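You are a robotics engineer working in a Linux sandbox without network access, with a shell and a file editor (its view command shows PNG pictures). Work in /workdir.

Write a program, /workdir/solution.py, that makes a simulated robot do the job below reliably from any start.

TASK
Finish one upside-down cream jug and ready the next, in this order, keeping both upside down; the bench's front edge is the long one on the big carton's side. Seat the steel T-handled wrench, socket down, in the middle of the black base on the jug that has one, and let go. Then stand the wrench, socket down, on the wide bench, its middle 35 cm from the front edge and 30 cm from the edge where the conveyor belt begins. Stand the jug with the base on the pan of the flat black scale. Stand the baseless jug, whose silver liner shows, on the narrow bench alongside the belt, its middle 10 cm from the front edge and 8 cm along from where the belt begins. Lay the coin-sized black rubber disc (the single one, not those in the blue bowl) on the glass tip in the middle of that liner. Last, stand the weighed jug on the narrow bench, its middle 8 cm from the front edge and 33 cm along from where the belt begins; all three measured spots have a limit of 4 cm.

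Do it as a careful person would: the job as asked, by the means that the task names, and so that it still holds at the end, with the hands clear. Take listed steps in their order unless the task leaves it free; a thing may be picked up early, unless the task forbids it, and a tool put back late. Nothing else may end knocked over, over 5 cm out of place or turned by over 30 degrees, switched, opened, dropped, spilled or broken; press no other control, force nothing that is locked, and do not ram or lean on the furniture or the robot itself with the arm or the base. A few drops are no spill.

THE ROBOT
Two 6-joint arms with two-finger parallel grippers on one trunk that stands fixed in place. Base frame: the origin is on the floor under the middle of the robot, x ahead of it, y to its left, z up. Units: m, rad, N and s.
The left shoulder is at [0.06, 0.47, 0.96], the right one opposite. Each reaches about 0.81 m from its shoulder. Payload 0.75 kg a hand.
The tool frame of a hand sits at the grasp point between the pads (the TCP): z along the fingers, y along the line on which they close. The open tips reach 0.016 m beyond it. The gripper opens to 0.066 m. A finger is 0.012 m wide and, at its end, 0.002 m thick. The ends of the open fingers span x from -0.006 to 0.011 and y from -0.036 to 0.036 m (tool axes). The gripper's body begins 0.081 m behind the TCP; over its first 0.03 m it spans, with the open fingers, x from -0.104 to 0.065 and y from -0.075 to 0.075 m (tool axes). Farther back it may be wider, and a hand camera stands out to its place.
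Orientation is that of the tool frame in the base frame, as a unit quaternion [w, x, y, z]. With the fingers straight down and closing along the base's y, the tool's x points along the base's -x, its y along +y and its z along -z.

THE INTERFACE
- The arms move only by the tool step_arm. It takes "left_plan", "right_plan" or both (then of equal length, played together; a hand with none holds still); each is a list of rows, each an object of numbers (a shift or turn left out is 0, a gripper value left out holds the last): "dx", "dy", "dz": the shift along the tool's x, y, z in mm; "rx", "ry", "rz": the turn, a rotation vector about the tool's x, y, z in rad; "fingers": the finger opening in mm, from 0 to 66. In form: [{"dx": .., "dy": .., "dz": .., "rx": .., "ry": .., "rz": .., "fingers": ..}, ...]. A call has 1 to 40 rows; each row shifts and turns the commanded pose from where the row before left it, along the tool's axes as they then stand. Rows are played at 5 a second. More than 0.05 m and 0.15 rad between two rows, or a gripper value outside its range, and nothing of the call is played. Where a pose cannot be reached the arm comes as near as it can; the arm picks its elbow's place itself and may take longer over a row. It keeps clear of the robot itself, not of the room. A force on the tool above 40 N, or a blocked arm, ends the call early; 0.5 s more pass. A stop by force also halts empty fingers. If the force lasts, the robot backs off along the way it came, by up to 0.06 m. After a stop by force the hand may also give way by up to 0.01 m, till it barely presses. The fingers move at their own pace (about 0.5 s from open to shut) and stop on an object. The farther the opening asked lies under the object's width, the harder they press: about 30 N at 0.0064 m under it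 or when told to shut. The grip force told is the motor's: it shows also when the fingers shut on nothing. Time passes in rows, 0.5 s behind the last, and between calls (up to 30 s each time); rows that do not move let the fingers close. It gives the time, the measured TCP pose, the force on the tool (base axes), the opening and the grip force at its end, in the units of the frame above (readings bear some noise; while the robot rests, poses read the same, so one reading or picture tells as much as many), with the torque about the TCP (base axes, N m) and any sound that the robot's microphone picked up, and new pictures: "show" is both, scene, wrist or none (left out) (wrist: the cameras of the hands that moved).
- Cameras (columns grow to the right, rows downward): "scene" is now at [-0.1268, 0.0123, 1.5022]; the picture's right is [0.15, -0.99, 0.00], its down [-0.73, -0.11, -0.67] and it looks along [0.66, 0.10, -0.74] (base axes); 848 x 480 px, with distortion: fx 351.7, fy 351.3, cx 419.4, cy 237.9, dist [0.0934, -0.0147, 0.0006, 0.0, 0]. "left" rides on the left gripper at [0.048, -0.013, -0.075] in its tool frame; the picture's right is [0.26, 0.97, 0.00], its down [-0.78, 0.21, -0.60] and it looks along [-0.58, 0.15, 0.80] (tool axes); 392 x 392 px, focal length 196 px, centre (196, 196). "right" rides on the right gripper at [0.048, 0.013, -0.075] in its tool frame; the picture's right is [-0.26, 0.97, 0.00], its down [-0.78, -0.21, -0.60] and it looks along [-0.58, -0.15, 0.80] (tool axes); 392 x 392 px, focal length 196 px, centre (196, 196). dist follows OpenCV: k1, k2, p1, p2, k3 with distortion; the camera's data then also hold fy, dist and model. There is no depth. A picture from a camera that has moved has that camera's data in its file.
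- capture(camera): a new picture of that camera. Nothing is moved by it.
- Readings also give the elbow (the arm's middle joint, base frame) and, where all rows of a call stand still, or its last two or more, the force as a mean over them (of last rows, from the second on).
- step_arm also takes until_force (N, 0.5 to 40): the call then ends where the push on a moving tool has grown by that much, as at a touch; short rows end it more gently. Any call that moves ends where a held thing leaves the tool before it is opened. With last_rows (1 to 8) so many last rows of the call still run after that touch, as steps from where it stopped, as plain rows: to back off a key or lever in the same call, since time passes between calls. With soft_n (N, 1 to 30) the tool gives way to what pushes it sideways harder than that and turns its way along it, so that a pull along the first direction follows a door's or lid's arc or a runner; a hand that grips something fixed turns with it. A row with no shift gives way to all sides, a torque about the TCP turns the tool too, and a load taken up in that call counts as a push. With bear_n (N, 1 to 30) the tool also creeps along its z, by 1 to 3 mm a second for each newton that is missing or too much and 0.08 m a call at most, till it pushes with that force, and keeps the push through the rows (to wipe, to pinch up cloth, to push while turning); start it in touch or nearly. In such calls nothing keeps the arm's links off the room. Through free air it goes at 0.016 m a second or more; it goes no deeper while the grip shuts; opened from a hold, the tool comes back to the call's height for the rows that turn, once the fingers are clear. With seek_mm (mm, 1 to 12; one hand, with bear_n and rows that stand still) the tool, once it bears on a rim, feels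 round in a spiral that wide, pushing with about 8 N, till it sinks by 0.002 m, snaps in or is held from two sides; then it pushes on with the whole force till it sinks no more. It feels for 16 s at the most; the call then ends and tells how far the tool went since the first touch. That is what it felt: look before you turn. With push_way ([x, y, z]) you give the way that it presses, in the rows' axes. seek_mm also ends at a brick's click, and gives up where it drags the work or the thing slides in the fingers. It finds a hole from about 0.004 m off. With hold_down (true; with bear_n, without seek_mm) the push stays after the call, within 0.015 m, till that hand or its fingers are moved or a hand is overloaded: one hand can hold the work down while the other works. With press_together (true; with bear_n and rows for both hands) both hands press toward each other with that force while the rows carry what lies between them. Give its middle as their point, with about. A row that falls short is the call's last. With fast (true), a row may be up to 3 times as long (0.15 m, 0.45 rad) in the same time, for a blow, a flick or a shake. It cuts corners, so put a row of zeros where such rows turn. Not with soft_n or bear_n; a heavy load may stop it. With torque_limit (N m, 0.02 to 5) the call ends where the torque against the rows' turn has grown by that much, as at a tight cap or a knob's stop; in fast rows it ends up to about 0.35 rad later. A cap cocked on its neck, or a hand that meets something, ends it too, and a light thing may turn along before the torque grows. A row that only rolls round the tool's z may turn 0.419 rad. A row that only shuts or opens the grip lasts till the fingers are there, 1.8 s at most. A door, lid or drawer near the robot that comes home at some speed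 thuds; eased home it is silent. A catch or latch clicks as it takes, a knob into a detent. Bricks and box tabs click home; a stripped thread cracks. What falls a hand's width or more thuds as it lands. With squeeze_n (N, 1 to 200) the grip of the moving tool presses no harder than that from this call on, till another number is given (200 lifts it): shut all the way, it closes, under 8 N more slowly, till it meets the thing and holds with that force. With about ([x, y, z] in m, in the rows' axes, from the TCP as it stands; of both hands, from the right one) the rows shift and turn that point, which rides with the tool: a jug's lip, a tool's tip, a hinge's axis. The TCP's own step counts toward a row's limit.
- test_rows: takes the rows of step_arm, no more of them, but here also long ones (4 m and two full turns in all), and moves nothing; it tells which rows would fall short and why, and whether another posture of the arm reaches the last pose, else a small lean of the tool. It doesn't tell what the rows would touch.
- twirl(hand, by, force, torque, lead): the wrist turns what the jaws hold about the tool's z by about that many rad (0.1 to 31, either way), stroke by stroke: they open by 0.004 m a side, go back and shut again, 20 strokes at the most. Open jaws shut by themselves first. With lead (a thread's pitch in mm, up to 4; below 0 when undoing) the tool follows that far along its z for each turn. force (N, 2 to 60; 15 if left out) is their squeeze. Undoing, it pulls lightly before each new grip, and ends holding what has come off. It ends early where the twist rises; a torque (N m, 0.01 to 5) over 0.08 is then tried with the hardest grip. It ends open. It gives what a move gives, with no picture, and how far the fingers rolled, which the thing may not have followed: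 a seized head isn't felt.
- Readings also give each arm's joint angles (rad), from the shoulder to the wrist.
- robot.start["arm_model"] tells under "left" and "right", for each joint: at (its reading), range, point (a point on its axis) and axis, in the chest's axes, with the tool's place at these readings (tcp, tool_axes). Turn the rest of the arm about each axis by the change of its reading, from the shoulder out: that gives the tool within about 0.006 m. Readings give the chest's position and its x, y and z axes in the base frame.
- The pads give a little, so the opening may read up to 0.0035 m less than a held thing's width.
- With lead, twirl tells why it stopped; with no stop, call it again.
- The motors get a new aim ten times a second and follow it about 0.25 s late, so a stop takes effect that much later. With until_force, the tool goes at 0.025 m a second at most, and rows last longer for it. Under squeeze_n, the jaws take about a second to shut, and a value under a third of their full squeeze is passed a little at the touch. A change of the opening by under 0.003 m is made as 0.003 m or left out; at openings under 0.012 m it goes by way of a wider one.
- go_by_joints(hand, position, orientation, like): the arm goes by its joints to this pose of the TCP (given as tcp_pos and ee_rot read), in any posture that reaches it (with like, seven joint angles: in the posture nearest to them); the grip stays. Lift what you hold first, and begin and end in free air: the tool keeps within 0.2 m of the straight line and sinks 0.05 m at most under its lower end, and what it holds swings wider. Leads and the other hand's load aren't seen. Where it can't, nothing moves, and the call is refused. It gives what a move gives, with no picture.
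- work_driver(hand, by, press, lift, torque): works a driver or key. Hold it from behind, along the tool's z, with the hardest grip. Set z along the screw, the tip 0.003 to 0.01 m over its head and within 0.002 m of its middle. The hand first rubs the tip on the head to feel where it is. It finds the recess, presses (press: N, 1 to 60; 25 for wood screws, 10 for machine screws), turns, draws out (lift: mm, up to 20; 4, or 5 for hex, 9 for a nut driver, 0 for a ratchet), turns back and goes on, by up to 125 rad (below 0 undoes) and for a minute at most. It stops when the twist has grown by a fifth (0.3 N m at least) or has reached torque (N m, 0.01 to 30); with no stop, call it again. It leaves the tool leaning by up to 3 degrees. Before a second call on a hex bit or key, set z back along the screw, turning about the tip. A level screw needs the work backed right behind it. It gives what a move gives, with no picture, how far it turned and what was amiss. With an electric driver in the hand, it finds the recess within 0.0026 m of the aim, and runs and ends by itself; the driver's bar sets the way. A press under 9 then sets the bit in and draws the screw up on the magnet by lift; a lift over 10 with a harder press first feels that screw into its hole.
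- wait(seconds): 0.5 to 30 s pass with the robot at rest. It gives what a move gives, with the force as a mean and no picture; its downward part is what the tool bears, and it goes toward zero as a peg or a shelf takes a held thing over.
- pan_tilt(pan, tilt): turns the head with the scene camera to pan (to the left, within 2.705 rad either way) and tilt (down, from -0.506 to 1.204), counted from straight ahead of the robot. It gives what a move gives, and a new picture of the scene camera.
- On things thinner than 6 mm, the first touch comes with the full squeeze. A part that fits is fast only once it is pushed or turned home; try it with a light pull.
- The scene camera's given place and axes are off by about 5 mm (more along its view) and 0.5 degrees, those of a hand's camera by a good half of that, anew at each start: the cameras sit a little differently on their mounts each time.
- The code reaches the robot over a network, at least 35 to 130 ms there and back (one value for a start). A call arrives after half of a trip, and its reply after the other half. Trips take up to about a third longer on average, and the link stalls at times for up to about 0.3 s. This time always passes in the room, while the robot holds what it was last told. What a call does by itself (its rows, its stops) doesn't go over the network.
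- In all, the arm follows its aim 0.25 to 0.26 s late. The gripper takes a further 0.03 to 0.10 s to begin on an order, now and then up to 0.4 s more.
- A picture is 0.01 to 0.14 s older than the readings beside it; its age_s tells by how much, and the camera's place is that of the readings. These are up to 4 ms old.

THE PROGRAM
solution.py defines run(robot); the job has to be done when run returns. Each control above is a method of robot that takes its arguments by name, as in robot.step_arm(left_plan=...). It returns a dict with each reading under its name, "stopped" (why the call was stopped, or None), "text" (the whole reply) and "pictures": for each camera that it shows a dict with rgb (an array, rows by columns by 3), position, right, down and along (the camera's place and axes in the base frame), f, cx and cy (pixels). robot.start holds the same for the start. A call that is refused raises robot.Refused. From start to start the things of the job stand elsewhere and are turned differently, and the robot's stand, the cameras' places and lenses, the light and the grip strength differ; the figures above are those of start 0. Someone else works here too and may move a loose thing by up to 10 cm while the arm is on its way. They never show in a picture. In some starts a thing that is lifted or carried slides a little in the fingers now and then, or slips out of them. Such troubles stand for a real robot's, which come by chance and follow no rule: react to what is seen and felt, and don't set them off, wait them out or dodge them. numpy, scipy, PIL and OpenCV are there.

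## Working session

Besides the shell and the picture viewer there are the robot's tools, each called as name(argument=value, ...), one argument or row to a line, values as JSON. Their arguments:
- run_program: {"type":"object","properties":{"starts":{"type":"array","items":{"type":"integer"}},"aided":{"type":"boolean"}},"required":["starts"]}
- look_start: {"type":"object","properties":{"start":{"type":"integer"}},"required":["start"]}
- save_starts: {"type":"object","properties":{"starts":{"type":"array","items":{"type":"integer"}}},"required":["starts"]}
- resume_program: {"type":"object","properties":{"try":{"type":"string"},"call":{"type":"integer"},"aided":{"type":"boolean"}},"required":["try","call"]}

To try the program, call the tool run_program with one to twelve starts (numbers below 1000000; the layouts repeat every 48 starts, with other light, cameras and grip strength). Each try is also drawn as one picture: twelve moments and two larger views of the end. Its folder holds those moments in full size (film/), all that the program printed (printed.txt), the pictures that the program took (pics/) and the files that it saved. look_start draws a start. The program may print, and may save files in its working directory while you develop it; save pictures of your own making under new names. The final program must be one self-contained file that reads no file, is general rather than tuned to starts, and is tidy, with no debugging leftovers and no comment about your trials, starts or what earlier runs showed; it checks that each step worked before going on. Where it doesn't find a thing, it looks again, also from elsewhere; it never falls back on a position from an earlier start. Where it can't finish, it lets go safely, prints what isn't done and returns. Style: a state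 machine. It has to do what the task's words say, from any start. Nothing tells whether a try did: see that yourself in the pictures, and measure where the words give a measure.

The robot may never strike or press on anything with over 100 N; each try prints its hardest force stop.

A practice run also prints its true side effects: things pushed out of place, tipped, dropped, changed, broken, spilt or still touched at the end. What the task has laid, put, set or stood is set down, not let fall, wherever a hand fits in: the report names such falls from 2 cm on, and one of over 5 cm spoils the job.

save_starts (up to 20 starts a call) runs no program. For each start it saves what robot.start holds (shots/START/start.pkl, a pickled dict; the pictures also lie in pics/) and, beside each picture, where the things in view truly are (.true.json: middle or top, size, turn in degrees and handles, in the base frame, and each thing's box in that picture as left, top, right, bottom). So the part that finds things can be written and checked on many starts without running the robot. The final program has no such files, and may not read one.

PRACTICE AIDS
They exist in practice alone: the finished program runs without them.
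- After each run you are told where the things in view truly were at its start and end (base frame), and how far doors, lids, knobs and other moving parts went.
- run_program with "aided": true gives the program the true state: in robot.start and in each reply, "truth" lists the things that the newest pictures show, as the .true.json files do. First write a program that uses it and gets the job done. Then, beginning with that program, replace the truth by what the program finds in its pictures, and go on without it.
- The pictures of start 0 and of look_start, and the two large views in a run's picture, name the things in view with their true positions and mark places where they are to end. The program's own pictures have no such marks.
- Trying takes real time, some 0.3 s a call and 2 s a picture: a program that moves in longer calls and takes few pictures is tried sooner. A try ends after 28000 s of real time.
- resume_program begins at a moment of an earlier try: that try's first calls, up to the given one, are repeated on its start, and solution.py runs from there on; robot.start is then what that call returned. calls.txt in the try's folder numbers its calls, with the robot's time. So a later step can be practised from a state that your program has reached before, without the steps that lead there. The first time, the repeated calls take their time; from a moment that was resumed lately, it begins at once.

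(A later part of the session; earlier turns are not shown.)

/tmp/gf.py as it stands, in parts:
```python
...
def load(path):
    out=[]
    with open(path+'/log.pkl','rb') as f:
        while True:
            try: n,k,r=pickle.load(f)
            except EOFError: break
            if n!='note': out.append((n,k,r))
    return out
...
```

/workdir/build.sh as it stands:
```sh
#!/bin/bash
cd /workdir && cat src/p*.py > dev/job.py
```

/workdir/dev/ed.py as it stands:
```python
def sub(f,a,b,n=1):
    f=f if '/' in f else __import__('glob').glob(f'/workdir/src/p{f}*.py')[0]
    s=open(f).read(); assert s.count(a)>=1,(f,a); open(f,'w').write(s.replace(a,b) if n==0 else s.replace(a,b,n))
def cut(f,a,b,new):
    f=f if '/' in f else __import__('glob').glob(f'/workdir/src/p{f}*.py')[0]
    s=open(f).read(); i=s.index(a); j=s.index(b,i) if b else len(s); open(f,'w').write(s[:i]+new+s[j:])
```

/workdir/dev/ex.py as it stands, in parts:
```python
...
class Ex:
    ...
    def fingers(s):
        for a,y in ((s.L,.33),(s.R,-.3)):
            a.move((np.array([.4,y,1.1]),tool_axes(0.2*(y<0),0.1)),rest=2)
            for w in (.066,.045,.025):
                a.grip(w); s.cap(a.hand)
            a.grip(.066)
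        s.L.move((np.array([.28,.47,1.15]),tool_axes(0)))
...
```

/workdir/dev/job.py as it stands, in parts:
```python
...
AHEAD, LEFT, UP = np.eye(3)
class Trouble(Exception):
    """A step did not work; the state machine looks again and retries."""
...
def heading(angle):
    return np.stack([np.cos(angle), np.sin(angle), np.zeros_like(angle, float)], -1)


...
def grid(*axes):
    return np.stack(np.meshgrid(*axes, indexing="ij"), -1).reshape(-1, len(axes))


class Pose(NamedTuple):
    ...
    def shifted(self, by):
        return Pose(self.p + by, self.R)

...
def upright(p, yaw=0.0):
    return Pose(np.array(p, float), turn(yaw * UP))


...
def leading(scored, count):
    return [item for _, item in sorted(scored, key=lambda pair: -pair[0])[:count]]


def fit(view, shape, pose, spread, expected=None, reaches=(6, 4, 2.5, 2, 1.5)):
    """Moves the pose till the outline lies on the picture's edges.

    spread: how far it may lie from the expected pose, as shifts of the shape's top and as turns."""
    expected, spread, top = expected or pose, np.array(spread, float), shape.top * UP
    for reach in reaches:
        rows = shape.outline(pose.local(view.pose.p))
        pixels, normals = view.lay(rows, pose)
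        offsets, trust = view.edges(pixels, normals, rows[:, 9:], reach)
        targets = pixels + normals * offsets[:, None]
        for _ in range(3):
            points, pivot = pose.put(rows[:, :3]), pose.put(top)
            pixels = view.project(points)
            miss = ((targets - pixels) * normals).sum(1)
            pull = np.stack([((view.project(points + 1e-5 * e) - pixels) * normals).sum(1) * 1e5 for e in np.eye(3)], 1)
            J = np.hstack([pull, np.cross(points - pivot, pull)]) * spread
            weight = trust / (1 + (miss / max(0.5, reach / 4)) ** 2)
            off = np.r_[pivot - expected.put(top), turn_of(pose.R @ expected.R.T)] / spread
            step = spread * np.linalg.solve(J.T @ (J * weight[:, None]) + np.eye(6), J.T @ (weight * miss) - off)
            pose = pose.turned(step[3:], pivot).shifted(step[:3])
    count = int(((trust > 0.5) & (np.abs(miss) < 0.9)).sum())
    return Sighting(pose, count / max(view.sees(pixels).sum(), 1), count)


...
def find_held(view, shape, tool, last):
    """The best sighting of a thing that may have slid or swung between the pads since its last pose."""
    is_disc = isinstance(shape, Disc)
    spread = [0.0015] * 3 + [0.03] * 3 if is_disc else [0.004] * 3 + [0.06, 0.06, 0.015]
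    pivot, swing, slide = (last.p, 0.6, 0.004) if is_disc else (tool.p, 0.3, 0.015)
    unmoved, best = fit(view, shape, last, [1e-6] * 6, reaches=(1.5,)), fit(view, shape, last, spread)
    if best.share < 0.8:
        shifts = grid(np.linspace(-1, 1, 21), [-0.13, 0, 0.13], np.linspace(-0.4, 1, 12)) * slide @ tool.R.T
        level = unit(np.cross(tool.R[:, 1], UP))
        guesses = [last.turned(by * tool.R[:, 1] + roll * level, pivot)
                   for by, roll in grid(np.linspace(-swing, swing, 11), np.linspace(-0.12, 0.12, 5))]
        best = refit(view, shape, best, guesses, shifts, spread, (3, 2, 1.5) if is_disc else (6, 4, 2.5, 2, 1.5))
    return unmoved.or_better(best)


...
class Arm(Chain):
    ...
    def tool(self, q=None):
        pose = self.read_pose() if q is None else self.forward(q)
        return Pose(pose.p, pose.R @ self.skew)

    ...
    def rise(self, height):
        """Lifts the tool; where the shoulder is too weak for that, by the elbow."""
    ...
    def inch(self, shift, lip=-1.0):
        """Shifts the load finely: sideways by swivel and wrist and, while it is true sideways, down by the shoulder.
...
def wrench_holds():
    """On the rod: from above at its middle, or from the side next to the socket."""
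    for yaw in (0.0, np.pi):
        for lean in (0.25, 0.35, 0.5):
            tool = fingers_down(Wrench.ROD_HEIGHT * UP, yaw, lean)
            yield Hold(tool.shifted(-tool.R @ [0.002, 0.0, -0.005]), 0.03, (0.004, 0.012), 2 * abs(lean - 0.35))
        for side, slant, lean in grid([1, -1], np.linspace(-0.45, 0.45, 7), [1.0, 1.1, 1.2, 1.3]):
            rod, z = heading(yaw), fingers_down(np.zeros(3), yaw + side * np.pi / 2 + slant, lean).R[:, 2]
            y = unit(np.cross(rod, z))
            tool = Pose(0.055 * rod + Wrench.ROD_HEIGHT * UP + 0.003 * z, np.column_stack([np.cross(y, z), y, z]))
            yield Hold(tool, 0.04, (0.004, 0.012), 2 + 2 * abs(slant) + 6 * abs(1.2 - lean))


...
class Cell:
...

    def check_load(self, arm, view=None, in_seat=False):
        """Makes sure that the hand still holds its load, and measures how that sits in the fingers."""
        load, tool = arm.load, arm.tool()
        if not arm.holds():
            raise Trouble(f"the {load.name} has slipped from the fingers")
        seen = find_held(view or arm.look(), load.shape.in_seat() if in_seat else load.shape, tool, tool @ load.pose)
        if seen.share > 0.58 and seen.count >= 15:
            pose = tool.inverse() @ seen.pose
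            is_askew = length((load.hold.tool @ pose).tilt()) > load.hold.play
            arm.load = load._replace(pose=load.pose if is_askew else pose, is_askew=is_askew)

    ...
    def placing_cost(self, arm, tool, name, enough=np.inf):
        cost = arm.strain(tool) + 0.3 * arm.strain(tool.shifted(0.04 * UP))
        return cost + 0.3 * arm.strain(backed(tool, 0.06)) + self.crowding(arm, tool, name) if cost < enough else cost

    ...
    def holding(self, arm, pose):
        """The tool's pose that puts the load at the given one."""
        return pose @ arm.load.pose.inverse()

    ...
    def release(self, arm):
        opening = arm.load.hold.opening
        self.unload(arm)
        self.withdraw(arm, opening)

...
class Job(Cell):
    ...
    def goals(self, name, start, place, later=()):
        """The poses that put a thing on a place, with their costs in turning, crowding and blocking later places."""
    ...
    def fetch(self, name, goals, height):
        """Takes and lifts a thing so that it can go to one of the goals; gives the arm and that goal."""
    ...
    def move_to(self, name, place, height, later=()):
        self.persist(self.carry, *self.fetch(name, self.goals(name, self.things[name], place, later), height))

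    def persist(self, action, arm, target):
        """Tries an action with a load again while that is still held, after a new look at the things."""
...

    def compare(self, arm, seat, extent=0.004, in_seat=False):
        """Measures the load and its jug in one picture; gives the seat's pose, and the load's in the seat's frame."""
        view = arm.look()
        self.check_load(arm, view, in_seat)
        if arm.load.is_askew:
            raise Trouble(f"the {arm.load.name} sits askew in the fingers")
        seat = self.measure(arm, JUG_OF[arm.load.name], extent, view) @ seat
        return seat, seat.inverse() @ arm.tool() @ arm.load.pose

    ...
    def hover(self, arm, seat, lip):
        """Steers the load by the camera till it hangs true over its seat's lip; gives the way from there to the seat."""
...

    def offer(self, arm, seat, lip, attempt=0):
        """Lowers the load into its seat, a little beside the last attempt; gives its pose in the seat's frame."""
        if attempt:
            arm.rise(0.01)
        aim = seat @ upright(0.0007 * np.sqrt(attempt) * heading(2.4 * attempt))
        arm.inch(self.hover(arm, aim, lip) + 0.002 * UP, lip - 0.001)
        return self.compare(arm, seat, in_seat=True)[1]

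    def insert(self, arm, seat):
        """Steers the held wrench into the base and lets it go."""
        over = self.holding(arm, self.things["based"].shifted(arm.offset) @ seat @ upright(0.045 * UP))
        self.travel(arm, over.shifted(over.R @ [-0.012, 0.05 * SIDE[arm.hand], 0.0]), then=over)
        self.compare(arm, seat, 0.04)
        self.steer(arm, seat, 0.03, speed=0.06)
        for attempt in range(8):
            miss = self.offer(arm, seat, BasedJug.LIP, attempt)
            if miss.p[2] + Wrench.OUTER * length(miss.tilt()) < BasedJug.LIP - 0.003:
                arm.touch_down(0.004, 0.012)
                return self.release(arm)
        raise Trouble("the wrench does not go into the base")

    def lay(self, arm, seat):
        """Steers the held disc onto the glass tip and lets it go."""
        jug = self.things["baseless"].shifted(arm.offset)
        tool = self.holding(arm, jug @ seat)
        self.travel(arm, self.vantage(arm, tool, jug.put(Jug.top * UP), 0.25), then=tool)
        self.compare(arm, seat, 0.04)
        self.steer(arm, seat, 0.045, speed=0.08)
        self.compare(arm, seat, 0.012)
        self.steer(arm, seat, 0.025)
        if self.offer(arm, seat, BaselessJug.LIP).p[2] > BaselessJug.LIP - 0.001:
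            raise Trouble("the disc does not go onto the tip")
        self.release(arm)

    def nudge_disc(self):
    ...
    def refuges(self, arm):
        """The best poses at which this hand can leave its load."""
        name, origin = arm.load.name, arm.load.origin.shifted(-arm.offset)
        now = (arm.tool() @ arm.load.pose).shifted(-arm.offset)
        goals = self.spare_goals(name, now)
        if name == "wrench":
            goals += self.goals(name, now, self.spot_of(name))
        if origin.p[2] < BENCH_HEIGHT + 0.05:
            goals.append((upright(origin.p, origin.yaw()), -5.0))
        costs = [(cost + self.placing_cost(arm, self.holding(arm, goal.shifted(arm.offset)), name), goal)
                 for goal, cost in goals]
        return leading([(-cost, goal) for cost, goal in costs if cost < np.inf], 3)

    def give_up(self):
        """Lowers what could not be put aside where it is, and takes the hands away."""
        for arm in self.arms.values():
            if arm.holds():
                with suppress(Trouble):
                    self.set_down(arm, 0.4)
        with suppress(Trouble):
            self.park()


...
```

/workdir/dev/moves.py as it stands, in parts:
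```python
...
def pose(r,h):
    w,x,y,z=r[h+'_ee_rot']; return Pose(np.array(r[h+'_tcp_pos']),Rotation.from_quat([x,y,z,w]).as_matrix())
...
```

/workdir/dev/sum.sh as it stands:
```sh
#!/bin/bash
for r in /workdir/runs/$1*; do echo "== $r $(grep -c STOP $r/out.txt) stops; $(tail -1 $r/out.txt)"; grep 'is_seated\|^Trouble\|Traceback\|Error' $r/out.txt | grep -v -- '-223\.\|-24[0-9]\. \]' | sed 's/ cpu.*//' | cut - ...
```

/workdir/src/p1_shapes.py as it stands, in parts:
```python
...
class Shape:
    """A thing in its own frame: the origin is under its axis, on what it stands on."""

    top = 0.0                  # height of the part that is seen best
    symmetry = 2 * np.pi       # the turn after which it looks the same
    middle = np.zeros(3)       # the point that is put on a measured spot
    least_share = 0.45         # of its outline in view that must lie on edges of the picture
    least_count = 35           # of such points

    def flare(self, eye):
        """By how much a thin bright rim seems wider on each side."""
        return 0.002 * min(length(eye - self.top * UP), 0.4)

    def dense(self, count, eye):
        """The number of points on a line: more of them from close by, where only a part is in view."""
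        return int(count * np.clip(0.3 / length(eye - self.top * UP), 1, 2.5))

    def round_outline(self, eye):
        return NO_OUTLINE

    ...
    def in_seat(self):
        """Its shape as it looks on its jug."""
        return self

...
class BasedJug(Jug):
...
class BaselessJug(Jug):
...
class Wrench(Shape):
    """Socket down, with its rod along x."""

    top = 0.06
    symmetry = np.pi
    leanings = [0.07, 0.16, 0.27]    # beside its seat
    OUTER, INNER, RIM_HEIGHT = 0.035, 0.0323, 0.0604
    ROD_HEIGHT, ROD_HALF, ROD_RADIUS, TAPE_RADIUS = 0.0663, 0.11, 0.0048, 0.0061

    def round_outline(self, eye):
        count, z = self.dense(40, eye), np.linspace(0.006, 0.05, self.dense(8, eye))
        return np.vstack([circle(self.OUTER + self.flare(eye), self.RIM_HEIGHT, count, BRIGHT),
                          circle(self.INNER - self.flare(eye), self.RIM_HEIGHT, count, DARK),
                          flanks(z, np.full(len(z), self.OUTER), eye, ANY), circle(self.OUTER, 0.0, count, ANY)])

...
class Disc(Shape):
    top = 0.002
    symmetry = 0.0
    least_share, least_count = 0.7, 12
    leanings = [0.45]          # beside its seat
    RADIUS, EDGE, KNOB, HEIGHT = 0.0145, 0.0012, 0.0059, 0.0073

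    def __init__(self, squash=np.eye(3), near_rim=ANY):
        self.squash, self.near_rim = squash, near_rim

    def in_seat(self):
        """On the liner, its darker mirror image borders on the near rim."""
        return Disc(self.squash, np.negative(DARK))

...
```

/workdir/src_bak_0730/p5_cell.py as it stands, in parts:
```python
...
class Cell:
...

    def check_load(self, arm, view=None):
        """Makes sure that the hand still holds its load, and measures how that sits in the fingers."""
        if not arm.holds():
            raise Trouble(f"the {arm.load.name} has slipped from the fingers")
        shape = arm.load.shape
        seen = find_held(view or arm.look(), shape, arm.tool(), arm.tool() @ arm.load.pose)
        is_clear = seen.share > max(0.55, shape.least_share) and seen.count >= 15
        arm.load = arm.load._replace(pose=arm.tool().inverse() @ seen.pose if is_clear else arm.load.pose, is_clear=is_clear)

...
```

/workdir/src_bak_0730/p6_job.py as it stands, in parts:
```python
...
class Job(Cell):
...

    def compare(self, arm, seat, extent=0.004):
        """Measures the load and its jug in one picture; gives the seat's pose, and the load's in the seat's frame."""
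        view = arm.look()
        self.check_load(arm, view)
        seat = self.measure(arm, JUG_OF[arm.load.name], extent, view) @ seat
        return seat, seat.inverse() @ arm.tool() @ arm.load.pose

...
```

```bash
cd /workdir && cat > /tmp/e1.py <<'E'
from ed import *
sub('1','''    least_count = 35           # of such points
''','''    least_count = 35           # of such points
    held_share = 0.58          # the same share, when it is seen in the fingers
    swings = np.linspace(-0.3, 0.3, 11)    # by which it may turn between the pads
    slide = 0.015              # by which it may shift there
''')
sub('1','''    symmetry = np.pi
    leanings = [0.07''','''    symmetry = np.pi
    held_share, swings = 0.5, np.linspace(-0.9, 0.9, 23)
    leanings = [0.07''')
sub('1','''    least_share, least_count = 0.7, 12
''','''    least_share, least_count = 0.7, 12
    swings, slide = np.linspace(-0.6, 0.6, 11), 0.004
''')
sub('2','''    pivot, swing, slide = (last.p, 0.6, 0.004) if is_disc else (tool.p, 0.3, 0.015)
''','')
sub('2','* slide @ tool.R.T','* shape.slide @ tool.R.T')
sub('2','''roll * level, pivot)
                   for by, roll in grid(np.linspace(-swing, swing, 11), np''','''roll * level, last.p if is_disc else tool.p)
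                   for by, roll in grid(shape.swings, np''')
sub('4','[1.0, 1.1, 1.2, 1.3]','[1.1, 1.2, 1.3]')
sub('4','2 + 2 * abs(slant) + 6 * abs(1.2 - lean))','2 + 2 * abs(slant) + 10 * abs(1.25 - lean), play=0.2)')
sub('5','def check_load(self, arm, view=None, in_seat=False):','def check_load(self, arm, view=None):')
sub('5','load.shape.in_seat() if in_seat else load.shape, tool','load.shape, tool')
sub('5','seen.share > 0.58 and seen.count >= 15','seen.share > load.shape.held_share and seen.count >= 15')
sub('5','pose=load.pose if is_askew else pose, is_askew','pose=Pose(pose.p, load.pose.R) if is_askew else pose, is_askew')
sub('5','''and measures how that sits in the fingers."""''','''and measures how that sits in the fingers.

        A load that has swung too far to be levelled keeps its former turn: it rights itself when it is set down."""''')
sub('6','''        self.persist(self.carry, *self.fetch(name, self.goals(name, self.things[name], place, later), height))
''','''        goals = self.goals(name, self.things[name], place, later)
        arm, goal = self.fetch(name, goals, height)
        self.persist(self.carry, arm, [*self.easiest(arm, goals), goal][0])

    def easiest(self, arm, goals):
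        """The goals at which this hand can best leave its load, as that now sits in the fingers."""
        costs = [(cost + self.placing_cost(arm, self.holding(arm, goal.shifted(arm.offset)), arm.load.name), goal)
                 for goal, cost in goals]
        return leading([(-cost, goal) for cost, goal in costs if cost < np.inf], 3)
''')
cut('6','''        costs = [(cost + self.placing_cost(arm, self.holding(arm, goal.shifted(arm.offset)), name), goal)''','''
    def give_up''','''        return self.easiest(arm, goals)
''')
sub('6','extent=0.004, in_seat=False):','extent=0.004):')
sub('6','self.check_load(arm, view, in_seat)','self.check_load(arm, view)')
cut('6','    def offer(','    def insert(','''    def offer(self, arm, seat, lip):
        """Lowers the load into its seat till it is held up; gives the height that it then has over the seat."""
        way = self.hover(arm, seat, lip)
        bottom = arm.tool().p[2] + way[2]
        arm.inch(way + 0.002 * UP, lip - 0.001)
        return arm.tool().p[2] - bottom

''')
sub('6','''            miss = self.offer(arm, seat, BasedJug.LIP, attempt)
''','''            self.offer(arm, seat @ upright(0.0007 * np.sqrt(attempt) * heading(2.4 * attempt)), BasedJug.LIP)
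            miss = self.compare(arm, seat)[1]
''')
sub('6','''                return self.release(arm)
        raise Trouble("the wrench''','''                return self.release(arm)
            arm.rise(0.01)
        raise Trouble("the wrench''')
sub('6','''"""Steers the held wrench into the base and lets it go."""''','''"""Steers the held wrench into the base, each attempt a little beside the last, and lets it go."""''')
sub('6','''        if self.offer(arm, seat, BaselessJug.LIP).p[2] > BaselessJug.LIP - 0.001:
            raise Trouble("the disc does not go onto the tip")
        self.release(arm)
''','''        for _ in range(3):
            if self.offer(arm, seat, BaselessJug.LIP) < BaselessJug.LIP + 0.001:
                return self.release(arm)
        raise Trouble("the disc does not come down on the tip")
''')
E
PYTHONPATH=dev python3 /tmp/e1.py && ./build.sh && ./py dev/plan.py | grep 'wrench   left\|^0'; grep -n 'LIP\|SEAT' src/p1_shapes.py
```

```text
0.25 0
  wrench   left  [ 77.  40.  60. -57.  22. -28.] s 0.551 r 0.71 -> [ 21.  45. 111.  -8. -45. -87.] s 0.391 r 0.56
0.25 0.05
  wrench   left  [ 75.  29.  79. -76.  18.  -8.] s 0.504 r 0.66 -> [ 14.  44. 114. -17. -48. -83.] s 0.376 r 0.54
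0.3 0
  wrench   left  [ 72.  43.  54. -43.  20. -43.] s 0.564 r 0.73 -> [ 19.  49.  99. -13. -37. -83.] s 0.436 r 0.61
0.3 0.05
  wrench   left  [ 73.  34.  70. -70.  24. -16.] s 0.527 r 0.68 -> [  9.  47. 104. -35. -44. -76.] s 0.417 r 0.58
0.3 0.1
  wrench   left  [ 71.  25.  86. -84.  21.  -0.] s 0.481 r 0.64 -> [  1.  47. 105. -43. -46. -73.] s 0.413 r 0.57
0.35 0
  wrench   left  [53. 47. 47. 34. 21. 56.] s 0.577 r 0.74 -> [ 12.  53.  88.  12. -30.  85.] s 0.476 r 0.65
0.35 0.05
  wrench   left  [ 68.  38.  64. -59.  21. -28.] s 0.543 r 0.70 -> [  8.  52.  91. -42. -37. -68.] s 0.466 r 0.63
193:    SEAT, LIP = 0.244, 0.0095  # the height of the floor in the base's middle, and of the ring over it
215:    SEAT, LIP = 0.223, 0.007   # the height of the liner's dome, and of the glass tip over it
224:        rows = egg((self.SEAT - self.LINER[2]) * UP, self.LINER, eye, self.dense(36, eye), ANY)
```

run_program(
  starts=[8,11,14,16,17,19],
  aided=true,
)

```text
start 8: the program ran to its end; ended at 484 s after 252 calls; force stops 4, the hardest at 40 N; side effects: none; picture: runs/036_start8/film.png
truly, at the start (base frame, m): socket wrench middle [0.388, -0.338, 0.756], turned -136.0 degrees; jug base middle [0.378, -0.172, 0.96], turned 78.0 degrees; end bench top [0.73, 0.75, 0.72], turned -90.0 degrees; based vacuum jug middle [0.383, -0.148, 0.841], turned 78.0 degrees; kitchen scale pan top [0.55, -0.232, 0.738], turned 0.0 degrees; baseless vacuum jug middle [0.425, 0.087, 0.841], turned -168.0 degrees; rubber tip guard middle [0.38, -0.26, 0.724], turned -90.0 degrees; glass tip of the liner top [0.449, 0.092, 0.943], turned 72.0 degrees; jug base middle [0.459, -0.5, 0.896], turned -52.0 degrees; jug base middle [0.46, -0.5, 0.878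], turned 80.0 degrees; jug base middle [0.46, -0.5, 0.86], turned -171.0 degrees; jug base middle [0.459, -0.5, 0.842], turned 35.0 degrees; jug base middle [0.461, -0.5, 0.824], turned 156.0 degrees; jug base middle [0.46, -0.5, 0.806], turned 62.0 degrees; jug base middle [0.46, -0.5, 0.788], turned -36.0 degrees; jug base middle [0.459, -0.5, 0.77], turned 9.0 degrees
truly, at the end (base frame, m): socket wrench middle [0.652, 0.305, 0.756], turned -117.0 degrees; jug base middle [0.376, -0.343, 0.96], turned 70.0 degrees; end bench top [0.73, 0.75, 0.72], turned -90.0 degrees; based vacuum jug middle [0.384, -0.32, 0.841], turned 70.0 degrees; kitchen scale pan top [0.55, -0.232, 0.738], turned 0.0 degrees; baseless vacuum jug middle [0.404, -0.089, 0.841], turned -156.0 degrees; rubber tip guard middle [0.427, -0.079, 0.948], turned -128.0 degrees; glass tip of the liner top [0.427, -0.079, 0.943], turned 84.0 degrees; jug base middle [0.459, -0.5, 0.896], turned -52.0 degrees; jug base middle [0.46, -0.5, 0.878], turned 80.0 degrees; jug base middle [0.46, -0.5, 0.86], turned -171.0 degrees; jug base middle [0.459, -0.5, 0.842], turned 35.0 degrees; jug base middle [0.461, -0.5, 0.824], turned 156.0 degrees; jug base middle [0.46, -0.5, 0.806], turned 62.0 degrees; jug base middle [0.376, -0.622, 0.77], turned 108.0 degrees; jug base middle [0.46, -0.5, 0.788], turned -36.0 degrees
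truly, parts that move: jug lid turns from 0 (shut) to 70 (open) degrees: 0 at the start, 0 to 0 on the way, 0 at the end; kitchen scale tare button slides from 0 (shut) to 2 (open) mm: -0 at the start, -0 to -0 on the way, -0 at the end; jug lid turns from 0 (shut) to 70 (open) degrees: 0 at the start, 0 to 0 on the way, 0 at the end; jug lid turns from 0 (shut) to 70 (open) degrees: 0 at the start, 0 to 0 on the way, 0 at the end; jug lid turns from 0 (shut) to 70 (open) degrees: 0 at the start, 0 to 0 on the way, 0 at the end; jug lid turns from 0 (shut) to 70 (open) degrees: 0 at the start, 0 to 0 on the way, 0 at the end; stop button slides from 0 (shut) to 4 (open) mm: -0 at the start, -0 to -0 on the way, -0 at the end; start button slides from 0 (shut) to 4 (open) mm: -0 at the start, -0 to -0 on the way, -0 at the end
Trouble with the wrench: the left arm was stopped: stopped in row 3 (left hand): the force on the tool passed its limit at 40 N (the readings are from after the stop); the commanded pose is now the measured one.
The job is done.
calls 252 clock 483.5

start 11: the program ran to its end; ended at 509 s after 267 calls; force stops 0; side effects: none; picture: runs/036_start11/film.png
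truly, at the start (base frame, m): socket wrench middle [0.388, -0.288, 0.756], turned -136.0 degrees; jug base middle [0.378, -0.122, 0.96], turned 78.0 degrees; based vacuum jug middle [0.383, -0.098, 0.841], turned 78.0 degrees; baseless vacuum jug middle [0.488, 0.122, 0.841], turned 4.0 degrees; rubber tip guard middle [0.38, -0.21, 0.724], turned -90.0 degrees; glass tip of the liner top [0.463, 0.12, 0.943], turned -116.0 degrees; jug base middle [0.459, -0.45, 0.896], turned -52.0 degrees; jug base middle [0.461, -0.45, 0.878], turned 80.0 degrees; jug base middle [0.461, -0.45, 0.86], turned -171.0 degrees; jug lid middle [0.379, -0.119, 0.729], turned to 0.0 degrees (shut 0.0, open 70.0); jug base middle [0.46, -0.45, 0.842], turned 35.0 degrees; jug base middle [0.461, -0.45, 0.824], turned 156.0 degrees; jug base middle [0.46, -0.45, 0.806], turned 62.0 degrees
truly, at the end (base frame, m): socket wrench middle [0.652, 0.344, 0.756], turned 167.0 degrees; jug base middle [0.379, -0.299, 0.96], turned 70.0 degrees; end bench top [0.73, 0.8, 0.72], turned -90.0 degrees; based vacuum jug middle [0.387, -0.275, 0.841], turned 70.0 degrees; kitchen scale pan top [0.55, -0.182, 0.738], turned 0.0 degrees; baseless vacuum jug middle [0.419, -0.039, 0.841], turned 6.0 degrees; rubber tip guard middle [0.394, -0.042, 0.948], turned -100.0 degrees; glass tip of the liner top [0.394, -0.042, 0.943], turned -114.0 degrees; jug base middle [0.459, -0.45, 0.896], turned -52.0 degrees; jug base middle [0.461, -0.45, 0.878], turned 80.0 degrees; jug base middle [0.461, -0.45, 0.86], turned -171.0 degrees; jug base middle [0.46, -0.45, 0.842], turned 35.0 degrees; jug base middle [0.461, -0.45, 0.824], turned 156.0 degrees; jug base middle [0.376, -0.571, 0.77], turned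 108.0 degrees; jug base middle [0.46, -0.45, 0.806], turned 62.0 degrees; jug base middle [0.46, -0.45, 0.788], turned -36.0 degrees
truly, parts that move: jug lid turns from 0 (shut) to 70 (open) degrees: 0 at the start, 0 to 0 on the way, 0 at the end; kitchen scale tare button slides from 0 (shut) to 2 (open) mm: -0 at the start, -0 to -0 on the way, -0 at the end; start button slides from 0 (shut) to 4 (open) mm: -0 at the start, -0 to -0 on the way, -0 at the end; stop button slides from 0 (shut) to 4 (open) mm: -0 at the start, -0 to -0 on the way, -0 at the end; mains switch turns from 0 (shut) to 90 (open) degrees: 90 at the start, 90 to 90 on the way, 90 at the end; speed dial turns from -110 (shut) to 110 (open) degrees: 0 at the start, 0 to 0 on the way, 0 at the end; jug lid turns from 0 (shut) to 70 (open) degrees: 0 at the start, 0 to 0 on the way, 0 at the end; jug lid turns from 0 (shut) to 70 (open) degrees: 0 at the start, 0 to 0 on the way, 0 at the end
The job is done.
calls 267 clock 509.1

start 14: the program ran to its end; ended at 565 s after 299 calls; force stops 0; side effects: none; picture: runs/036_start14/film.png
truly, at the start (base frame, m): socket wrench middle [0.388, -0.288, 0.756], turned -136.0 degrees; jug base middle [0.378, -0.122, 0.96], turned 78.0 degrees; end bench top [0.73, 0.8, 0.72], turned -90.0 degrees; based vacuum jug middle [0.383, -0.098, 0.841], turned 78.0 degrees; baseless vacuum jug middle [0.443, 0.129, 0.841], turned -179.0 degrees; rubber tip guard middle [0.38, -0.21, 0.724], turned -90.0 degrees; glass tip of the liner top [0.468, 0.13, 0.943], turned 61.0 degrees; jug base middle [0.459, -0.45, 0.896], turned -52.0 degrees; jug base middle [0.461, -0.45, 0.878], turned 80.0 degrees; jug base middle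 [0.461, -0.45, 0.86], turned -171.0 degrees; jug lid middle [0.379, -0.119, 0.729], turned to 0.0 degrees (shut 0.0, open 70.0); jug base middle [0.46, -0.45, 0.842], turned 35.0 degrees; jug base middle [0.461, -0.45, 0.824], turned 156.0 degrees; jug lid middle [0.465, 0.13, 0.729], turned to 0.0 degrees (shut 0.0, open 70.0); jug base middle [0.46, -0.45, 0.806], turned 62.0 degrees
truly, at the end (base frame, m): socket wrench middle [0.651, 0.351, 0.756], turned -129.0 degrees; jug base middle [0.377, -0.294, 0.96], turned 69.0 degrees; end bench top [0.73, 0.8, 0.72], turned -90.0 degrees; based vacuum jug middle [0.386, -0.27, 0.841], turned 69.0 degrees; kitchen scale pan top [0.55, -0.182, 0.738], turned 0.0 degrees; baseless vacuum jug middle [0.395, -0.034, 0.841], turned -165.0 degrees; rubber tip guard middle [0.418, -0.026, 0.948], turned -123.0 degrees; glass tip of the liner top [0.419, -0.027, 0.943], turned 75.0 degrees; jug base middle [0.459, -0.45, 0.896], turned -52.0 degrees; jug base middle [0.461, -0.45, 0.878], turned 80.0 degrees; jug base middle [0.461, -0.45, 0.86], turned -171.0 degrees; jug base middle [0.46, -0.45, 0.842], turned 35.0 degrees; jug base middle [0.461, -0.45, 0.824], turned 156.0 degrees; jug base middle [0.376, -0.571, 0.77], turned 108.0 degrees; jug base middle [0.46, -0.45, 0.806], turned 62.0 degrees; jug base middle [0.46, -0.45, 0.788], turned -36.0 degrees
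truly, parts that move: jug lid turns from 0 (shut) to 70 (open) degrees: 0 at the start, 0 to 0 on the way, 0 at the end; jug lid turns from 0 (shut) to 70 (open) degrees: 0 at the start, 0 to 0 on the way, 0 at the end; jug lid turns from 0 (shut) to 70 (open) degrees: 0 at the start, 0 to 0 on the way, 0 at the end; kitchen scale tare button slides from 0 (shut) to 2 (open) mm: -0 at the start, -0 to -0 on the way, -0 at the end; start button slides from 0 (shut) to 4 (open) mm: -0 at the start, -0 to -0 on the way, -0 at the end; mains switch turns from 0 (shut) to 90 (open) degrees: 90 at the start, 90 to 90 on the way, 90 at the end; stop button slides from 0 (shut) to 4 (open) mm: -0 at the start, -0 to -0 on the way, -0 at the end; speed dial turns from -110 (shut) to 110 (open) degrees: 0 at the start, 0 to 0 on the way, 0 at the end
Trouble while standing the jug with the base on the scale: the right arm was stopped: stopped in row 6 (right hand): the held thing left the tool; the commanded pose is now the measured one.
The job is done.
calls 299 clock 564.6

start 16: the program ran to its end; ended at 477 s after 256 calls; force stops 0; side effects: none; picture: runs/036_start16/film.png
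truly, at the start (base frame, m): socket wrench middle [0.388, -0.288, 0.756], turned -136.0 degrees; jug base middle [0.378, -0.122, 0.96], turned 78.0 degrees; based vacuum jug middle [0.383, -0.098, 0.841], turned 78.0 degrees; baseless vacuum jug middle [0.522, 0.135, 0.841], turned -2.0 degrees; rubber tip guard middle [0.38, -0.21, 0.724], turned -90.0 degrees; glass tip of the liner top [0.497, 0.136, 0.943], turned -122.0 degrees; jug base middle [0.459, -0.45, 0.896], turned -52.0 degrees; jug base middle [0.461, -0.45, 0.878], turned 80.0 degrees; jug lid middle [0.379, -0.119, 0.729], turned to 0.0 degrees (shut 0.0, open 70.0); jug base middle [0.46, -0.45, 0.86], turned -171.0 degrees; jug base middle [0.459, -0.45, 0.842], turned 35.0 degrees; jug base middle [0.461, -0.45, 0.824], turned 156.0 degrees; jug base middle [0.46, -0.45, 0.806], turned 62.0 degrees
truly, at the end (base frame, m): socket wrench middle [0.635, 0.371, 0.756], turned 174.0 degrees; jug base middle [0.374, -0.311, 0.96], turned 86.0 degrees; end bench top [0.73, 0.8, 0.72], turned -90.0 degrees; based vacuum jug middle [0.375, -0.286, 0.841], turned 86.0 degrees; kitchen scale pan top [0.55, -0.182, 0.738], turned 0.0 degrees; baseless vacuum jug middle [0.418, -0.036, 0.841], turned 1.0 degrees; rubber tip guard middle [0.393, -0.036, 0.947], turned -75.0 degrees; glass tip of the liner top [0.393, -0.036, 0.943], turned -119.0 degrees; jug base middle [0.459, -0.45, 0.896], turned -52.0 degrees; jug base middle [0.461, -0.45, 0.878], turned 80.0 degrees; jug base middle [0.46, -0.45, 0.86], turned -171.0 degrees; jug base middle [0.459, -0.45, 0.842], turned 35.0 degrees; jug base middle [0.461, -0.45, 0.824], turned 156.0 degrees; jug base middle [0.376, -0.572, 0.77], turned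 108.0 degrees; jug base middle [0.46, -0.45, 0.806], turned 62.0 degrees; jug base middle [0.376, -0.572, 0.752], turned 62.0 degrees
truly, parts that move: jug lid turns from 0 (shut) to 70 (open) degrees: 0 at the start, 0 to 0 on the way, 0 at the end; kitchen scale tare button slides from 0 (shut) to 2 (open) mm: -0 at the start, -0 to -0 on the way, -0 at the end; mains switch turns from 0 (shut) to 90 (open) degrees: 90 at the start, 90 to 90 on the way, 90 at the end; start button slides from 0 (shut) to 4 (open) mm: -0 at the start, -0 to -0 on the way, -0 at the end; stop button slides from 0 (shut) to 4 (open) mm: -0 at the start, -0 to -0 on the way, -0 at the end
The job is done.
calls 256 clock 476.7

start 17: the program ran to its end; ended at 474 s after 253 calls; force stops 0; side effects: none; picture: runs/036_start17/film.png
truly, at the start (base frame, m): socket wrench middle [0.388, -0.288, 0.756], turned -136.0 degrees; jug base middle [0.378, -0.122, 0.96], turned 78.0 degrees; based vacuum jug middle [0.383, -0.098, 0.841], turned 78.0 degrees; baseless vacuum jug middle [0.513, 0.15, 0.841], turned 2.0 degrees; rubber tip guard middle [0.38, -0.21, 0.724], turned -90.0 degrees; glass tip of the liner top [0.488, 0.149, 0.943], turned -118.0 degrees; jug base middle [0.459, -0.45, 0.896], turned -52.0 degrees; jug base middle [0.461, -0.45, 0.878], turned 80.0 degrees; jug base middle [0.461, -0.45, 0.86], turned -171.0 degrees; jug base middle [0.46, -0.45, 0.842], turned 35.0 degrees; jug lid middle [0.379, -0.119, 0.729], turned to 0.0 degrees (shut 0.0, open 70.0); jug base middle [0.461, -0.45, 0.824], turned 156.0 degrees; jug base middle [0.46, -0.45, 0.806], turned 62.0 degrees
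truly, at the end (base frame, m): socket wrench middle [0.673, 0.355, 0.756], turned -151.0 degrees; jug base middle [0.382, -0.3, 0.96], turned 70.0 degrees; end bench top [0.73, 0.8, 0.72], turned -90.0 degrees; based vacuum jug middle [0.391, -0.276, 0.841], turned 70.0 degrees; kitchen scale pan top [0.55, -0.182, 0.738], turned 0.0 degrees; baseless vacuum jug middle [0.4, -0.043, 0.841], turned 2.0 degrees; rubber tip guard middle [0.375, -0.043, 0.948], turned -97.0 degrees; glass tip of the liner top [0.375, -0.044, 0.943], turned -118.0 degrees; jug base middle [0.459, -0.45, 0.896], turned -52.0 degrees; jug base middle [0.461, -0.45, 0.878], turned 80.0 degrees; jug base middle [0.461, -0.45, 0.86], turned -171.0 degrees; jug base middle [0.46, -0.45, 0.842], turned 35.0 degrees; jug base middle [0.461, -0.45, 0.824], turned 156.0 degrees; jug base middle [0.376, -0.571, 0.77], turned 108.0 degrees; jug base middle [0.46, -0.45, 0.806], turned 62.0 degrees; jug base middle [0.46, -0.45, 0.788], turned -36.0 degrees
truly, parts that move: jug lid turns from 0 (shut) to 70 (open) degrees: 0 at the start, 0 to 0 on the way, 0 at the end; kitchen scale tare button slides from 0 (shut) to 2 (open) mm: -0 at the start, -0 to -0 on the way, -0 at the end; mains switch turns from 0 (shut) to 90 (open) degrees: 90 at the start, 90 to 90 on the way, 90 at the end; speed dial turns from -110 (shut) to 110 (open) degrees: 0 at the start, 0 to 0 on the way, 0 at the end; emergency stop knob slides from 0 (shut) to 8 (open) mm: 0 at the start, 0 to 0 on the way, 0 at the end; stop button slides from 0 (shut) to 4 (open) mm: -0 at the start, -0 to -0 on the way, -0 at the end; jug lid turns from 0 (shut) to 70 (open) degrees: 0 at the start, 0 to 0 on the way, 0 at the end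; jug lid turns from 0 (shut) to 70 (open) degrees: 0 at the start, 0 to 0 on the way, 0 at the end
The job is done.
calls 253 clock 474.2

start 19: the program ran to its end; ended at 520 s after 292 calls; force stops 0; side effects: tip guard was dropped, not set down; picture: runs/036_start19/film.png
truly, at the start (base frame, m): socket wrench middle [0.438, -0.288, 0.756], turned -136.0 degrees; jug base middle [0.428, -0.122, 0.96], turned 78.0 degrees; based vacuum jug middle [0.433, -0.098, 0.841], turned 78.0 degrees; baseless vacuum jug middle [0.525, 0.139, 0.841], turned -1.0 degrees; rubber tip guard middle [0.43, -0.21, 0.724], turned -90.0 degrees; glass tip of the liner top [0.5, 0.139, 0.943], turned -121.0 degrees; jug base middle [0.509, -0.45, 0.896], turned -52.0 degrees; jug base middle [0.511, -0.45, 0.878], turned 80.0 degrees; jug base middle [0.511, -0.45, 0.86], turned -171.0 degrees; jug lid middle [0.429, -0.119, 0.729], turned to 0.0 degrees (shut 0.0, open 70.0); jug base middle [0.51, -0.45, 0.842], turned 35.0 degrees
truly, at the end (base frame, m): socket wrench middle [0.708, 0.348, 0.756], turned 158.0 degrees; jug base middle [0.586, -0.168, 0.978], turned 78.0 degrees; end bench top [0.78, 0.8, 0.72], turned -90.0 degrees; based vacuum jug middle [0.592, -0.143, 0.859], turned 78.0 degrees; baseless vacuum jug middle [0.469, -0.023, 0.841], turned 5.0 degrees; rubber tip guard middle [0.425, -0.046, 0.944], turned -118.0 degrees; glass tip of the liner top [0.445, -0.026, 0.943], turned -115.0 degrees; jug base middle [0.509, -0.45, 0.896], turned -52.0 degrees; jug base middle [0.511, -0.45, 0.878], turned 80.0 degrees; jug base middle [0.511, -0.45, 0.86], turned -171.0 degrees; jug base middle [0.51, -0.45, 0.842],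 turned 35.0 degrees; jug base middle [0.511, -0.45, 0.824], turned 156.0 degrees; jug base middle [0.426, -0.571, 0.77], turned 108.0 degrees; jug base middle [0.51, -0.45, 0.806], turned 62.0 degrees; jug base middle [0.426, -0.572, 0.752], turned 62.0 degrees; jug base middle [0.51, -0.45, 0.788], turned -36.0 degrees
truly, parts that move: jug lid turns from 0 (shut) to 70 (open) degrees: 0 at the start, 0 to 0 on the way, 0 at the end; kitchen scale tare button slides from 0 (shut) to 2 (open) mm: -0 at the start, -0 to -0 on the way, -0 at the end; start button slides from 0 (shut) to 4 (open) mm: -0 at the start, -0 to -0 on the way, -0 at the end; stop button slides from 0 (shut) to 4 (open) mm: -0 at the start, -0 to -0 on the way, -0 at the end; mains switch turns from 0 (shut) to 90 (open) degrees: 90 at the start, 90 to 90 on the way, 90 at the end; speed dial turns from -110 (shut) to 110 (open) degrees: 0 at the start, 0 to 0 on the way, 0 at the end; jug lid turns from 0 (shut) to 70 (open) degrees: 0 at the start, 0 to 0 on the way, 0 at the end; jug lid turns from 0 (shut) to 70 (open) degrees: 0 at the start, 0 to 0 on the way, 0 at the end
le laying the disc on the glass tip: no hand can take the disc where it has to go.
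Trouble while laying the disc on the glass tip: no hand can take the disc where it has to go.
Trouble while laying the disc on the glass tip: no hand can take the disc where it has to go.
Trouble while laying the disc on the glass tip: no hand can take the disc where it has to go.
Trouble while laying the disc on the glass tip: no hand can take the disc where it has to go.
Trouble while laying the disc on the glass tip: no hand can take the disc where it has to go.
Not done: laying the disc on the glass tip; standing the weighed jug on the narrow bench; making sure that all still stands.
calls 292 clock 519.5
```

```bash
cd /workdir; dev/sum.sh 036 | cut -c1-150 | head -60; awk '/lay_disc/{f=1} f' runs/036_start19/out.txt | grep -v ' S \|by_joints' | cut -c1-190 | head -70
```

```text
== /workdir/runs/036_start11 0 stops; calls 267 clock 509.1
  #53-54 is_seated True true [1.2 1.5 0. ] t0 dyaw 1.0
  #231-232 is_seated True true [-0.1 -0.4  1. ] t0 dyaw 29.0
#266 look_over t=507.6 socket w [652. 344. 756.] y167 t0 z0.72; based va [ 387. -275.  841.] y70 t0 z0.72; baseless [419. -39. 841.] y6 t0 z0.72; rubb
== /workdir/runs/036_start14 1 stops; calls 299 clock 564.6
  #53-54 is_seated True true [ 0.2 -0.5  0. ] t0 dyaw 1.0
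Trouble while standing the jug with the base on the scale: the right arm was stopped: stopped in row 6 (right hand): the held thin
  #264-265 is_seated True true [-1.1  1.5  1. ] t0 dyaw -3.0
#298 look_over t=563.2 socket w [651. 351. 756.] y-129 t0 z0.72; based va [ 386. -270.  841.] y69 t0 z0.72; baseless [395. -34. 841.] y-165 t0 z0.72; 
== /workdir/runs/036_start16 0 stops; calls 256 clock 476.7
  #44-45 is_seated True true [1.2 0.5 0. ] t0 dyaw -2.0
  #199-200 is_seated False true [ 0. -3.  6.] t23 dyaw -32.0
  #221-222 is_seated True true [-0.   0.4 -0. ] t0 dyaw -31.0
#255 look_over t=475.3 socket w [635. 371. 756.] y174 t0 z0.72; based va [ 375. -286.  841.] y86 t0 z0.72; baseless [418. -36. 841.] y1 t0 z0.72; rubb
== /workdir/runs/036_start17 0 stops; calls 253 clock 474.2
  #43-44 is_seated True true [ 0.2 -0.5  0. ] t0 dyaw 1.0
  #195-196 is_seated False true [-1.  -3.1  6. ] t23 dyaw 34.0
  #217-218 is_seated True true [-0.   0.9  1. ] t0 dyaw 36.0
#252 look_over t=472.7 socket w [673. 355. 756.] y-151 t0 z0.72; based va [ 391. -276.  841.] y70 t0 z0.72; baseless [400. -43. 841.] y2 t0 z0.72; rub
== /workdir/runs/036_start19 1 stops; calls 292 clock 519.5
  #119-120 is_seated True true [0.2 1.5 0. ] t0 dyaw 1.0
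Trouble while laying the disc on the glass tip: the right arm was stopped: stopped in row 14 (right hand): the held thing left the
  #273-278 is_seated False true [-19.1 -20.8  -3. ] t15 dyaw 12.0
Trouble while laying the disc on the glass tip: no hand can take the disc where it has to go.
  #280-280 is_seated False true [-19.1 -20.8  -3. ] t15 dyaw 12.0
Trouble while laying the disc on the glass tip: no hand can take the disc where it has to go.
  #281-281 is_seated False true [-19.1 -20.8  -3. ] t15 dyaw 12.0
Trouble while laying the disc on the glass tip: no hand can take the disc where it has to go.
  #282-282 is_seated False true [-19.1 -20.8  -3. ] t15 dyaw 12.0
Trouble while laying the disc on the glass tip: no hand can take the disc where it has to go.
  #283-283 is_seated False true [-19.1 -20.8  -3. ] t15 dyaw 12.0
Trouble while laying the disc on the glass tip: no hand can take the disc where it has to go.
  #284-284 is_seated False true [-19.1 -20.8  -3. ] t15 dyaw 12.0
Trouble while laying the disc on the glass tip: no hand can take the disc where it has to go.
  #285-285 is_seated False true [-19.1 -20.8  -3. ] t15 dyaw 12.0
Trouble while laying the disc on the glass tip: no hand can take the disc where it has to go.
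  #286-286 is_seated False true [-19.1 -20.8  -3. ] t15 dyaw 12.0
Trouble while laying the disc on the glass tip: no hand can take the disc where it has to go.
  #287-287 is_seated False true [-19.1 -20.8  -3. ] t15 dyaw 12.0
Trouble while laying the disc on the glass tip: no hand can take the disc where it has to go.
  #288-288 is_seated False true [-19.1 -20.8  -3. ] t15 dyaw 12.0
Trouble while laying the disc on the glass tip: no hand can take the disc where it has to go.
  #289-289 is_seated False true [-19.1 -20.8  -3. ] t15 dyaw 12.0
Trouble while laying the disc on the glass tip: no hand can take the disc where it has to go.
  #290-290 is_seated False true [-19.1 -20.8  -3. ] t15 dyaw 12.0
Trouble while laying the disc on the glass tip: no hand can take the disc where it has to go.
  #291-291 is_seated False true [-19.1 -20.8  -3. ] t15 dyaw 12.0
Trouble while laying the disc on the glass tip: no hand can take the disc where it has to go.
== /workdir/runs/036_start8 4 stops; calls 252 clock 483.5
  #56-57 is_seated True true [0.8 0.5 0. ] t0 dyaw 0.0
Trouble with the wrench: the left arm was stopped: stopped in row 3 (left hand): the force on the tool passed its limit at 40 N (t
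  #218-219 is_seated True true [ 0.2 -0.2  1. ] t0 dyaw -17.0
#251 look_over t=482.1 socket w [652. 305. 756.] y-117 t0 z0.72; based va [ 384. -320.  841.] y70 t0 z0.72; baseless [404. -89. 841.] y-156 t0 z0.72; 
#252 lay_disc t=437.1 socket w [708. 348. 756.] y158 t0 z0.72; based va [ 592. -143.  859.] y78 t0 z0.738; baseless [469. -23. 841.] y5 t0 z0.72; rubber t [ 430. -210.  724.] y-90 t0 z0.72
  #252-252 is_seated False true [ -14.1 -184.8 -223. ] t0 dyaw 40.0 cpu 0.0
  #253-253 choose right z [0.11, 0.42, -0.9] p [ 425.7 -205.3  737.9] q [ 28.5  35.4 111.5  51.2  22.1 -93.1] dyaw -15 q [ 48.5  31.   67.6   4.3  56.6 -13.5] cpu 0.1
  #255 find H Disc 1.00/43 [ 427.2 -210.2  725. ] yaw -0.1 tilt [ 1.2 -0.5] d [-1.2 -0.1  3.7]
  #257 find H Disc 1.00/73 [ 429.2 -210.1  724.1] yaw -0.1 tilt [ 1.2 -0.3] d [ 1.9  0.  -0.9]
  #259 find H Disc 0.98/80 [ 429.7 -211.3  723.2] yaw -0.1 tilt [ 0. -0.] d [ 0.9  0.3 -0.3]
  #264 find H Disc 1.00/95 [ 431.6 -210.6  722.6] yaw -0.1 tilt [ 0.2 -0.2] d [ 1.8  0.7 -0.6]
  #258-264 straddle_disc [-0.1  1.3  0.7] cpu 0.1
  #253-265 take w 22.7 off [ 5.9 -5.2  2.6] skew [-1.3  0.8  0.7] held-nominal [-0.  -0.5  1.8] cpu 0.3
  #267 held H Disc 0.93/70 [ 427.6 -210.5  752.5] yaw -0.2 tilt [-0.1 -0.1] d [-0.8 -0.5 -0.4]
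  #266-267 check_load w 22.7 rubber t [ 427. -209.  753.] y-93 t0 z0.749 cpu 0.0
  #269 held H Disc 0.94/74 [ 406.8 -112.9 1094.4] yaw -16.2 tilt [ 4.9 -5.1] d [ 0.2 -0.1 -1.5]
  #269-269 check_load w 22.7 rubber t [ 408. -109. 1096.] y-109 t8 z1.09 cpu 0.0
  #269 find H BaselessJug 0.89/112 [435.1 -34.3 718.5] yaw -1.4 tilt [-1.   0.4] d [-7.7 -2.4 -4.2]
  #268-269 compare est [-30.9 -85.1 151.3] [ 7.3 -3.3  5.8] true [-36.1 -83.8 149. ] t8 dyaw 21.0 cpu 0.2
  #270 STOP stretch 0.537 the right arm was stopped: stopped in row 14 (right hand): the held thing left the tool; the commanded pose is now the measured one
Trouble while laying the disc on the glass tip: the right arm was stopped: stopped in row 14 (right hand): the held thing left the tool; the commanded pose is now the measured one.
#270 let_go t=473.8 
#273 lay_disc t=478.7 socket w [708. 348. 756.] y158 t0 z0.72; based va [ 592. -143.  859.] y78 t0 z0.738; baseless [469. -23. 841.] y5 t0 z0.72; rubber t [425. -46. 944.] y-118 t15 z0.936
  #274 find H BaselessJug 0.83/128 [440.5 -27.4 720.4] yaw -1.4 tilt [-0.1  0.4] d [4.3 0.5 0.2]
  #274 rest H Disc 0.59/37 [424.1 -48.3 940.5] yaw -22.4 tilt [ 18.4 -11.6] d [-18.4 -21.9  -3. ]
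  #278 find H BaselessJug 0.81/139 [437.4 -26.8 720.7] yaw -1.5 tilt [0.4 0.9] d [-0.5 -1.8  0.3]
  #278 rest H Disc 0.60/43 [422.8 -49.  941.1] yaw -22.4 tilt [ 18.7 -11.3] d [-20.1 -20.6  -2.7]
  #273-278 is_seated False true [-19.1 -20.8  -3. ] t15 dyaw 12.0 cpu 2.6
  #280-280 choose None cpu 0.0
  #280-280 choose None cpu 0.0
Trouble while laying the disc on the glass tip: no hand can take the disc where it has to go.
#280 let_go t=499.5 
#280 lay_disc t=499.5 socket w [708. 348. 756.] y158 t0 z0.72; based va [ 592. -143.  859.] y78 t0 z0.738; baseless [469. -23. 841.] y5 t0 z0.72; rubber t [425. -46. 944.] y-118 t15 z0.936
  #280-280 is_seated False true [-19.1 -20.8  -3. ] t15 dyaw 12.0 cpu 0.0
  #281-281 choose None cpu 0.0
  #281-281 choose None cpu 0.0
Trouble while laying the disc on the glass tip: no hand can take the disc where it has to go.
#281 let_go t=501.1 
#281 lay_disc t=501.1 socket w [708. 348. 756.] y158 t0 z0.72; based va [ 592. -143.  859.] y78 t0 z0.738; baseless [469. -23. 841.] y5 t0 z0.72; rubber t [425. -46. 944.] y-118 t15 z0.936
  #281-281 is_seated False true [-19.1 -20.8  -3. ] t15 dyaw 12.0 cpu 0.0
  #282-282 choose None cpu 0.0
  #282-282 choose None cpu 0.0
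Trouble while laying the disc on the glass tip: no hand can take the disc where it has to go.
#282 let_go t=502.7 
#282 lay_disc t=502.7 socket w [708. 348. 756.] y158 t0 z0.72; based va [ 592. -143.  859.] y78 t0 z0.738; baseless [469. -23. 841.] y5 t0 z0.72; rubber t [425. -46. 944.] y-118 t15 z0.936
  #282-282 is_seated False true [-19.1 -20.8  -3. ] t15 dyaw 12.0 cpu 0.0
  #283-283 choose None cpu 0.0
  #283-283 choose None cpu 0.0
Trouble while laying the disc on the glass tip: no hand can take the disc where it has to go.
#283 let_go t=504.4 
#283 lay_disc t=504.4 socket w [708. 348. 756.] y158 t0 z0.72; based va [ 592. -143.  859.] y78 t0 z0.738; baseless [469. -23. 841.] y5 t0 z0.72; rubber t [425. -46. 944.] y-118 t15 z0.936
  #283-283 is_seated False true [-19.1 -20.8  -3. ] t15 dyaw 12.0 cpu 0.0
  #284-284 choose None cpu 0.0
  #284-284 choose None cpu 0.0
Trouble while laying the disc on the glass tip: no hand can take the disc where it has to go.
#284 let_go t=506.1 
#284 lay_disc t=506.1 socket w [708. 348. 756.] y158 t0 z0.72; based va [ 592. -143.  859.] y78 t0 z0.738; baseless [469. -23. 841.] y5 t0 z0.72; rubber t [425. -46. 944.] y-118 t15 z0.936
  #284-284 is_seated False true [-19.1 -20.8  -3. ] t15 dyaw 12.0 cpu 0.0
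  #285-285 choose None cpu 0.0
  #285-285 choose None cpu 0.0
Trouble while laying the disc on the glass tip: no hand can take the disc where it has to go.
#285 let_go t=507.7 
#285 lay_disc t=507.7 socket w [708. 348. 756.] y158 t0 z0.72; based va [ 592. -143.  859.] y78 t0 z0.738; baseless [469. -23. 841.] y5 t0 z0.72; rubber t [425. -46. 944.] y-118 t15 z0.936
  #285-285 is_seated False true [-19.1 -20.8  -3. ] t15 dyaw 12.0 cpu 0.0
  #286-286 choose None cpu 0.0
  #286-286 choose None cpu 0.0
Trouble while laying the disc on the glass tip: no hand can take the disc where it has to go.
#286 let_go t=509.5 
#286 lay_disc t=509.5 socket w [708. 348. 756.] y158 t0 z0.72; based va [ 592. -143.  859.] y78 t0 z0.738; baseless [469. -23. 841.] y5 t0 z0.72; rubber t [425. -46. 944.] y-118 t15 z0.936
  #286-286 is_seated False true [-19.1 -20.8  -3. ] t15 dyaw 12.0 cpu 0.0
  #287-287 choose None cpu 0.0
  #287-287 choose None cpu 0.0
Trouble while laying the disc on the glass tip: no hand can take the disc where it has to go.
#287 let_go t=511.1 
```

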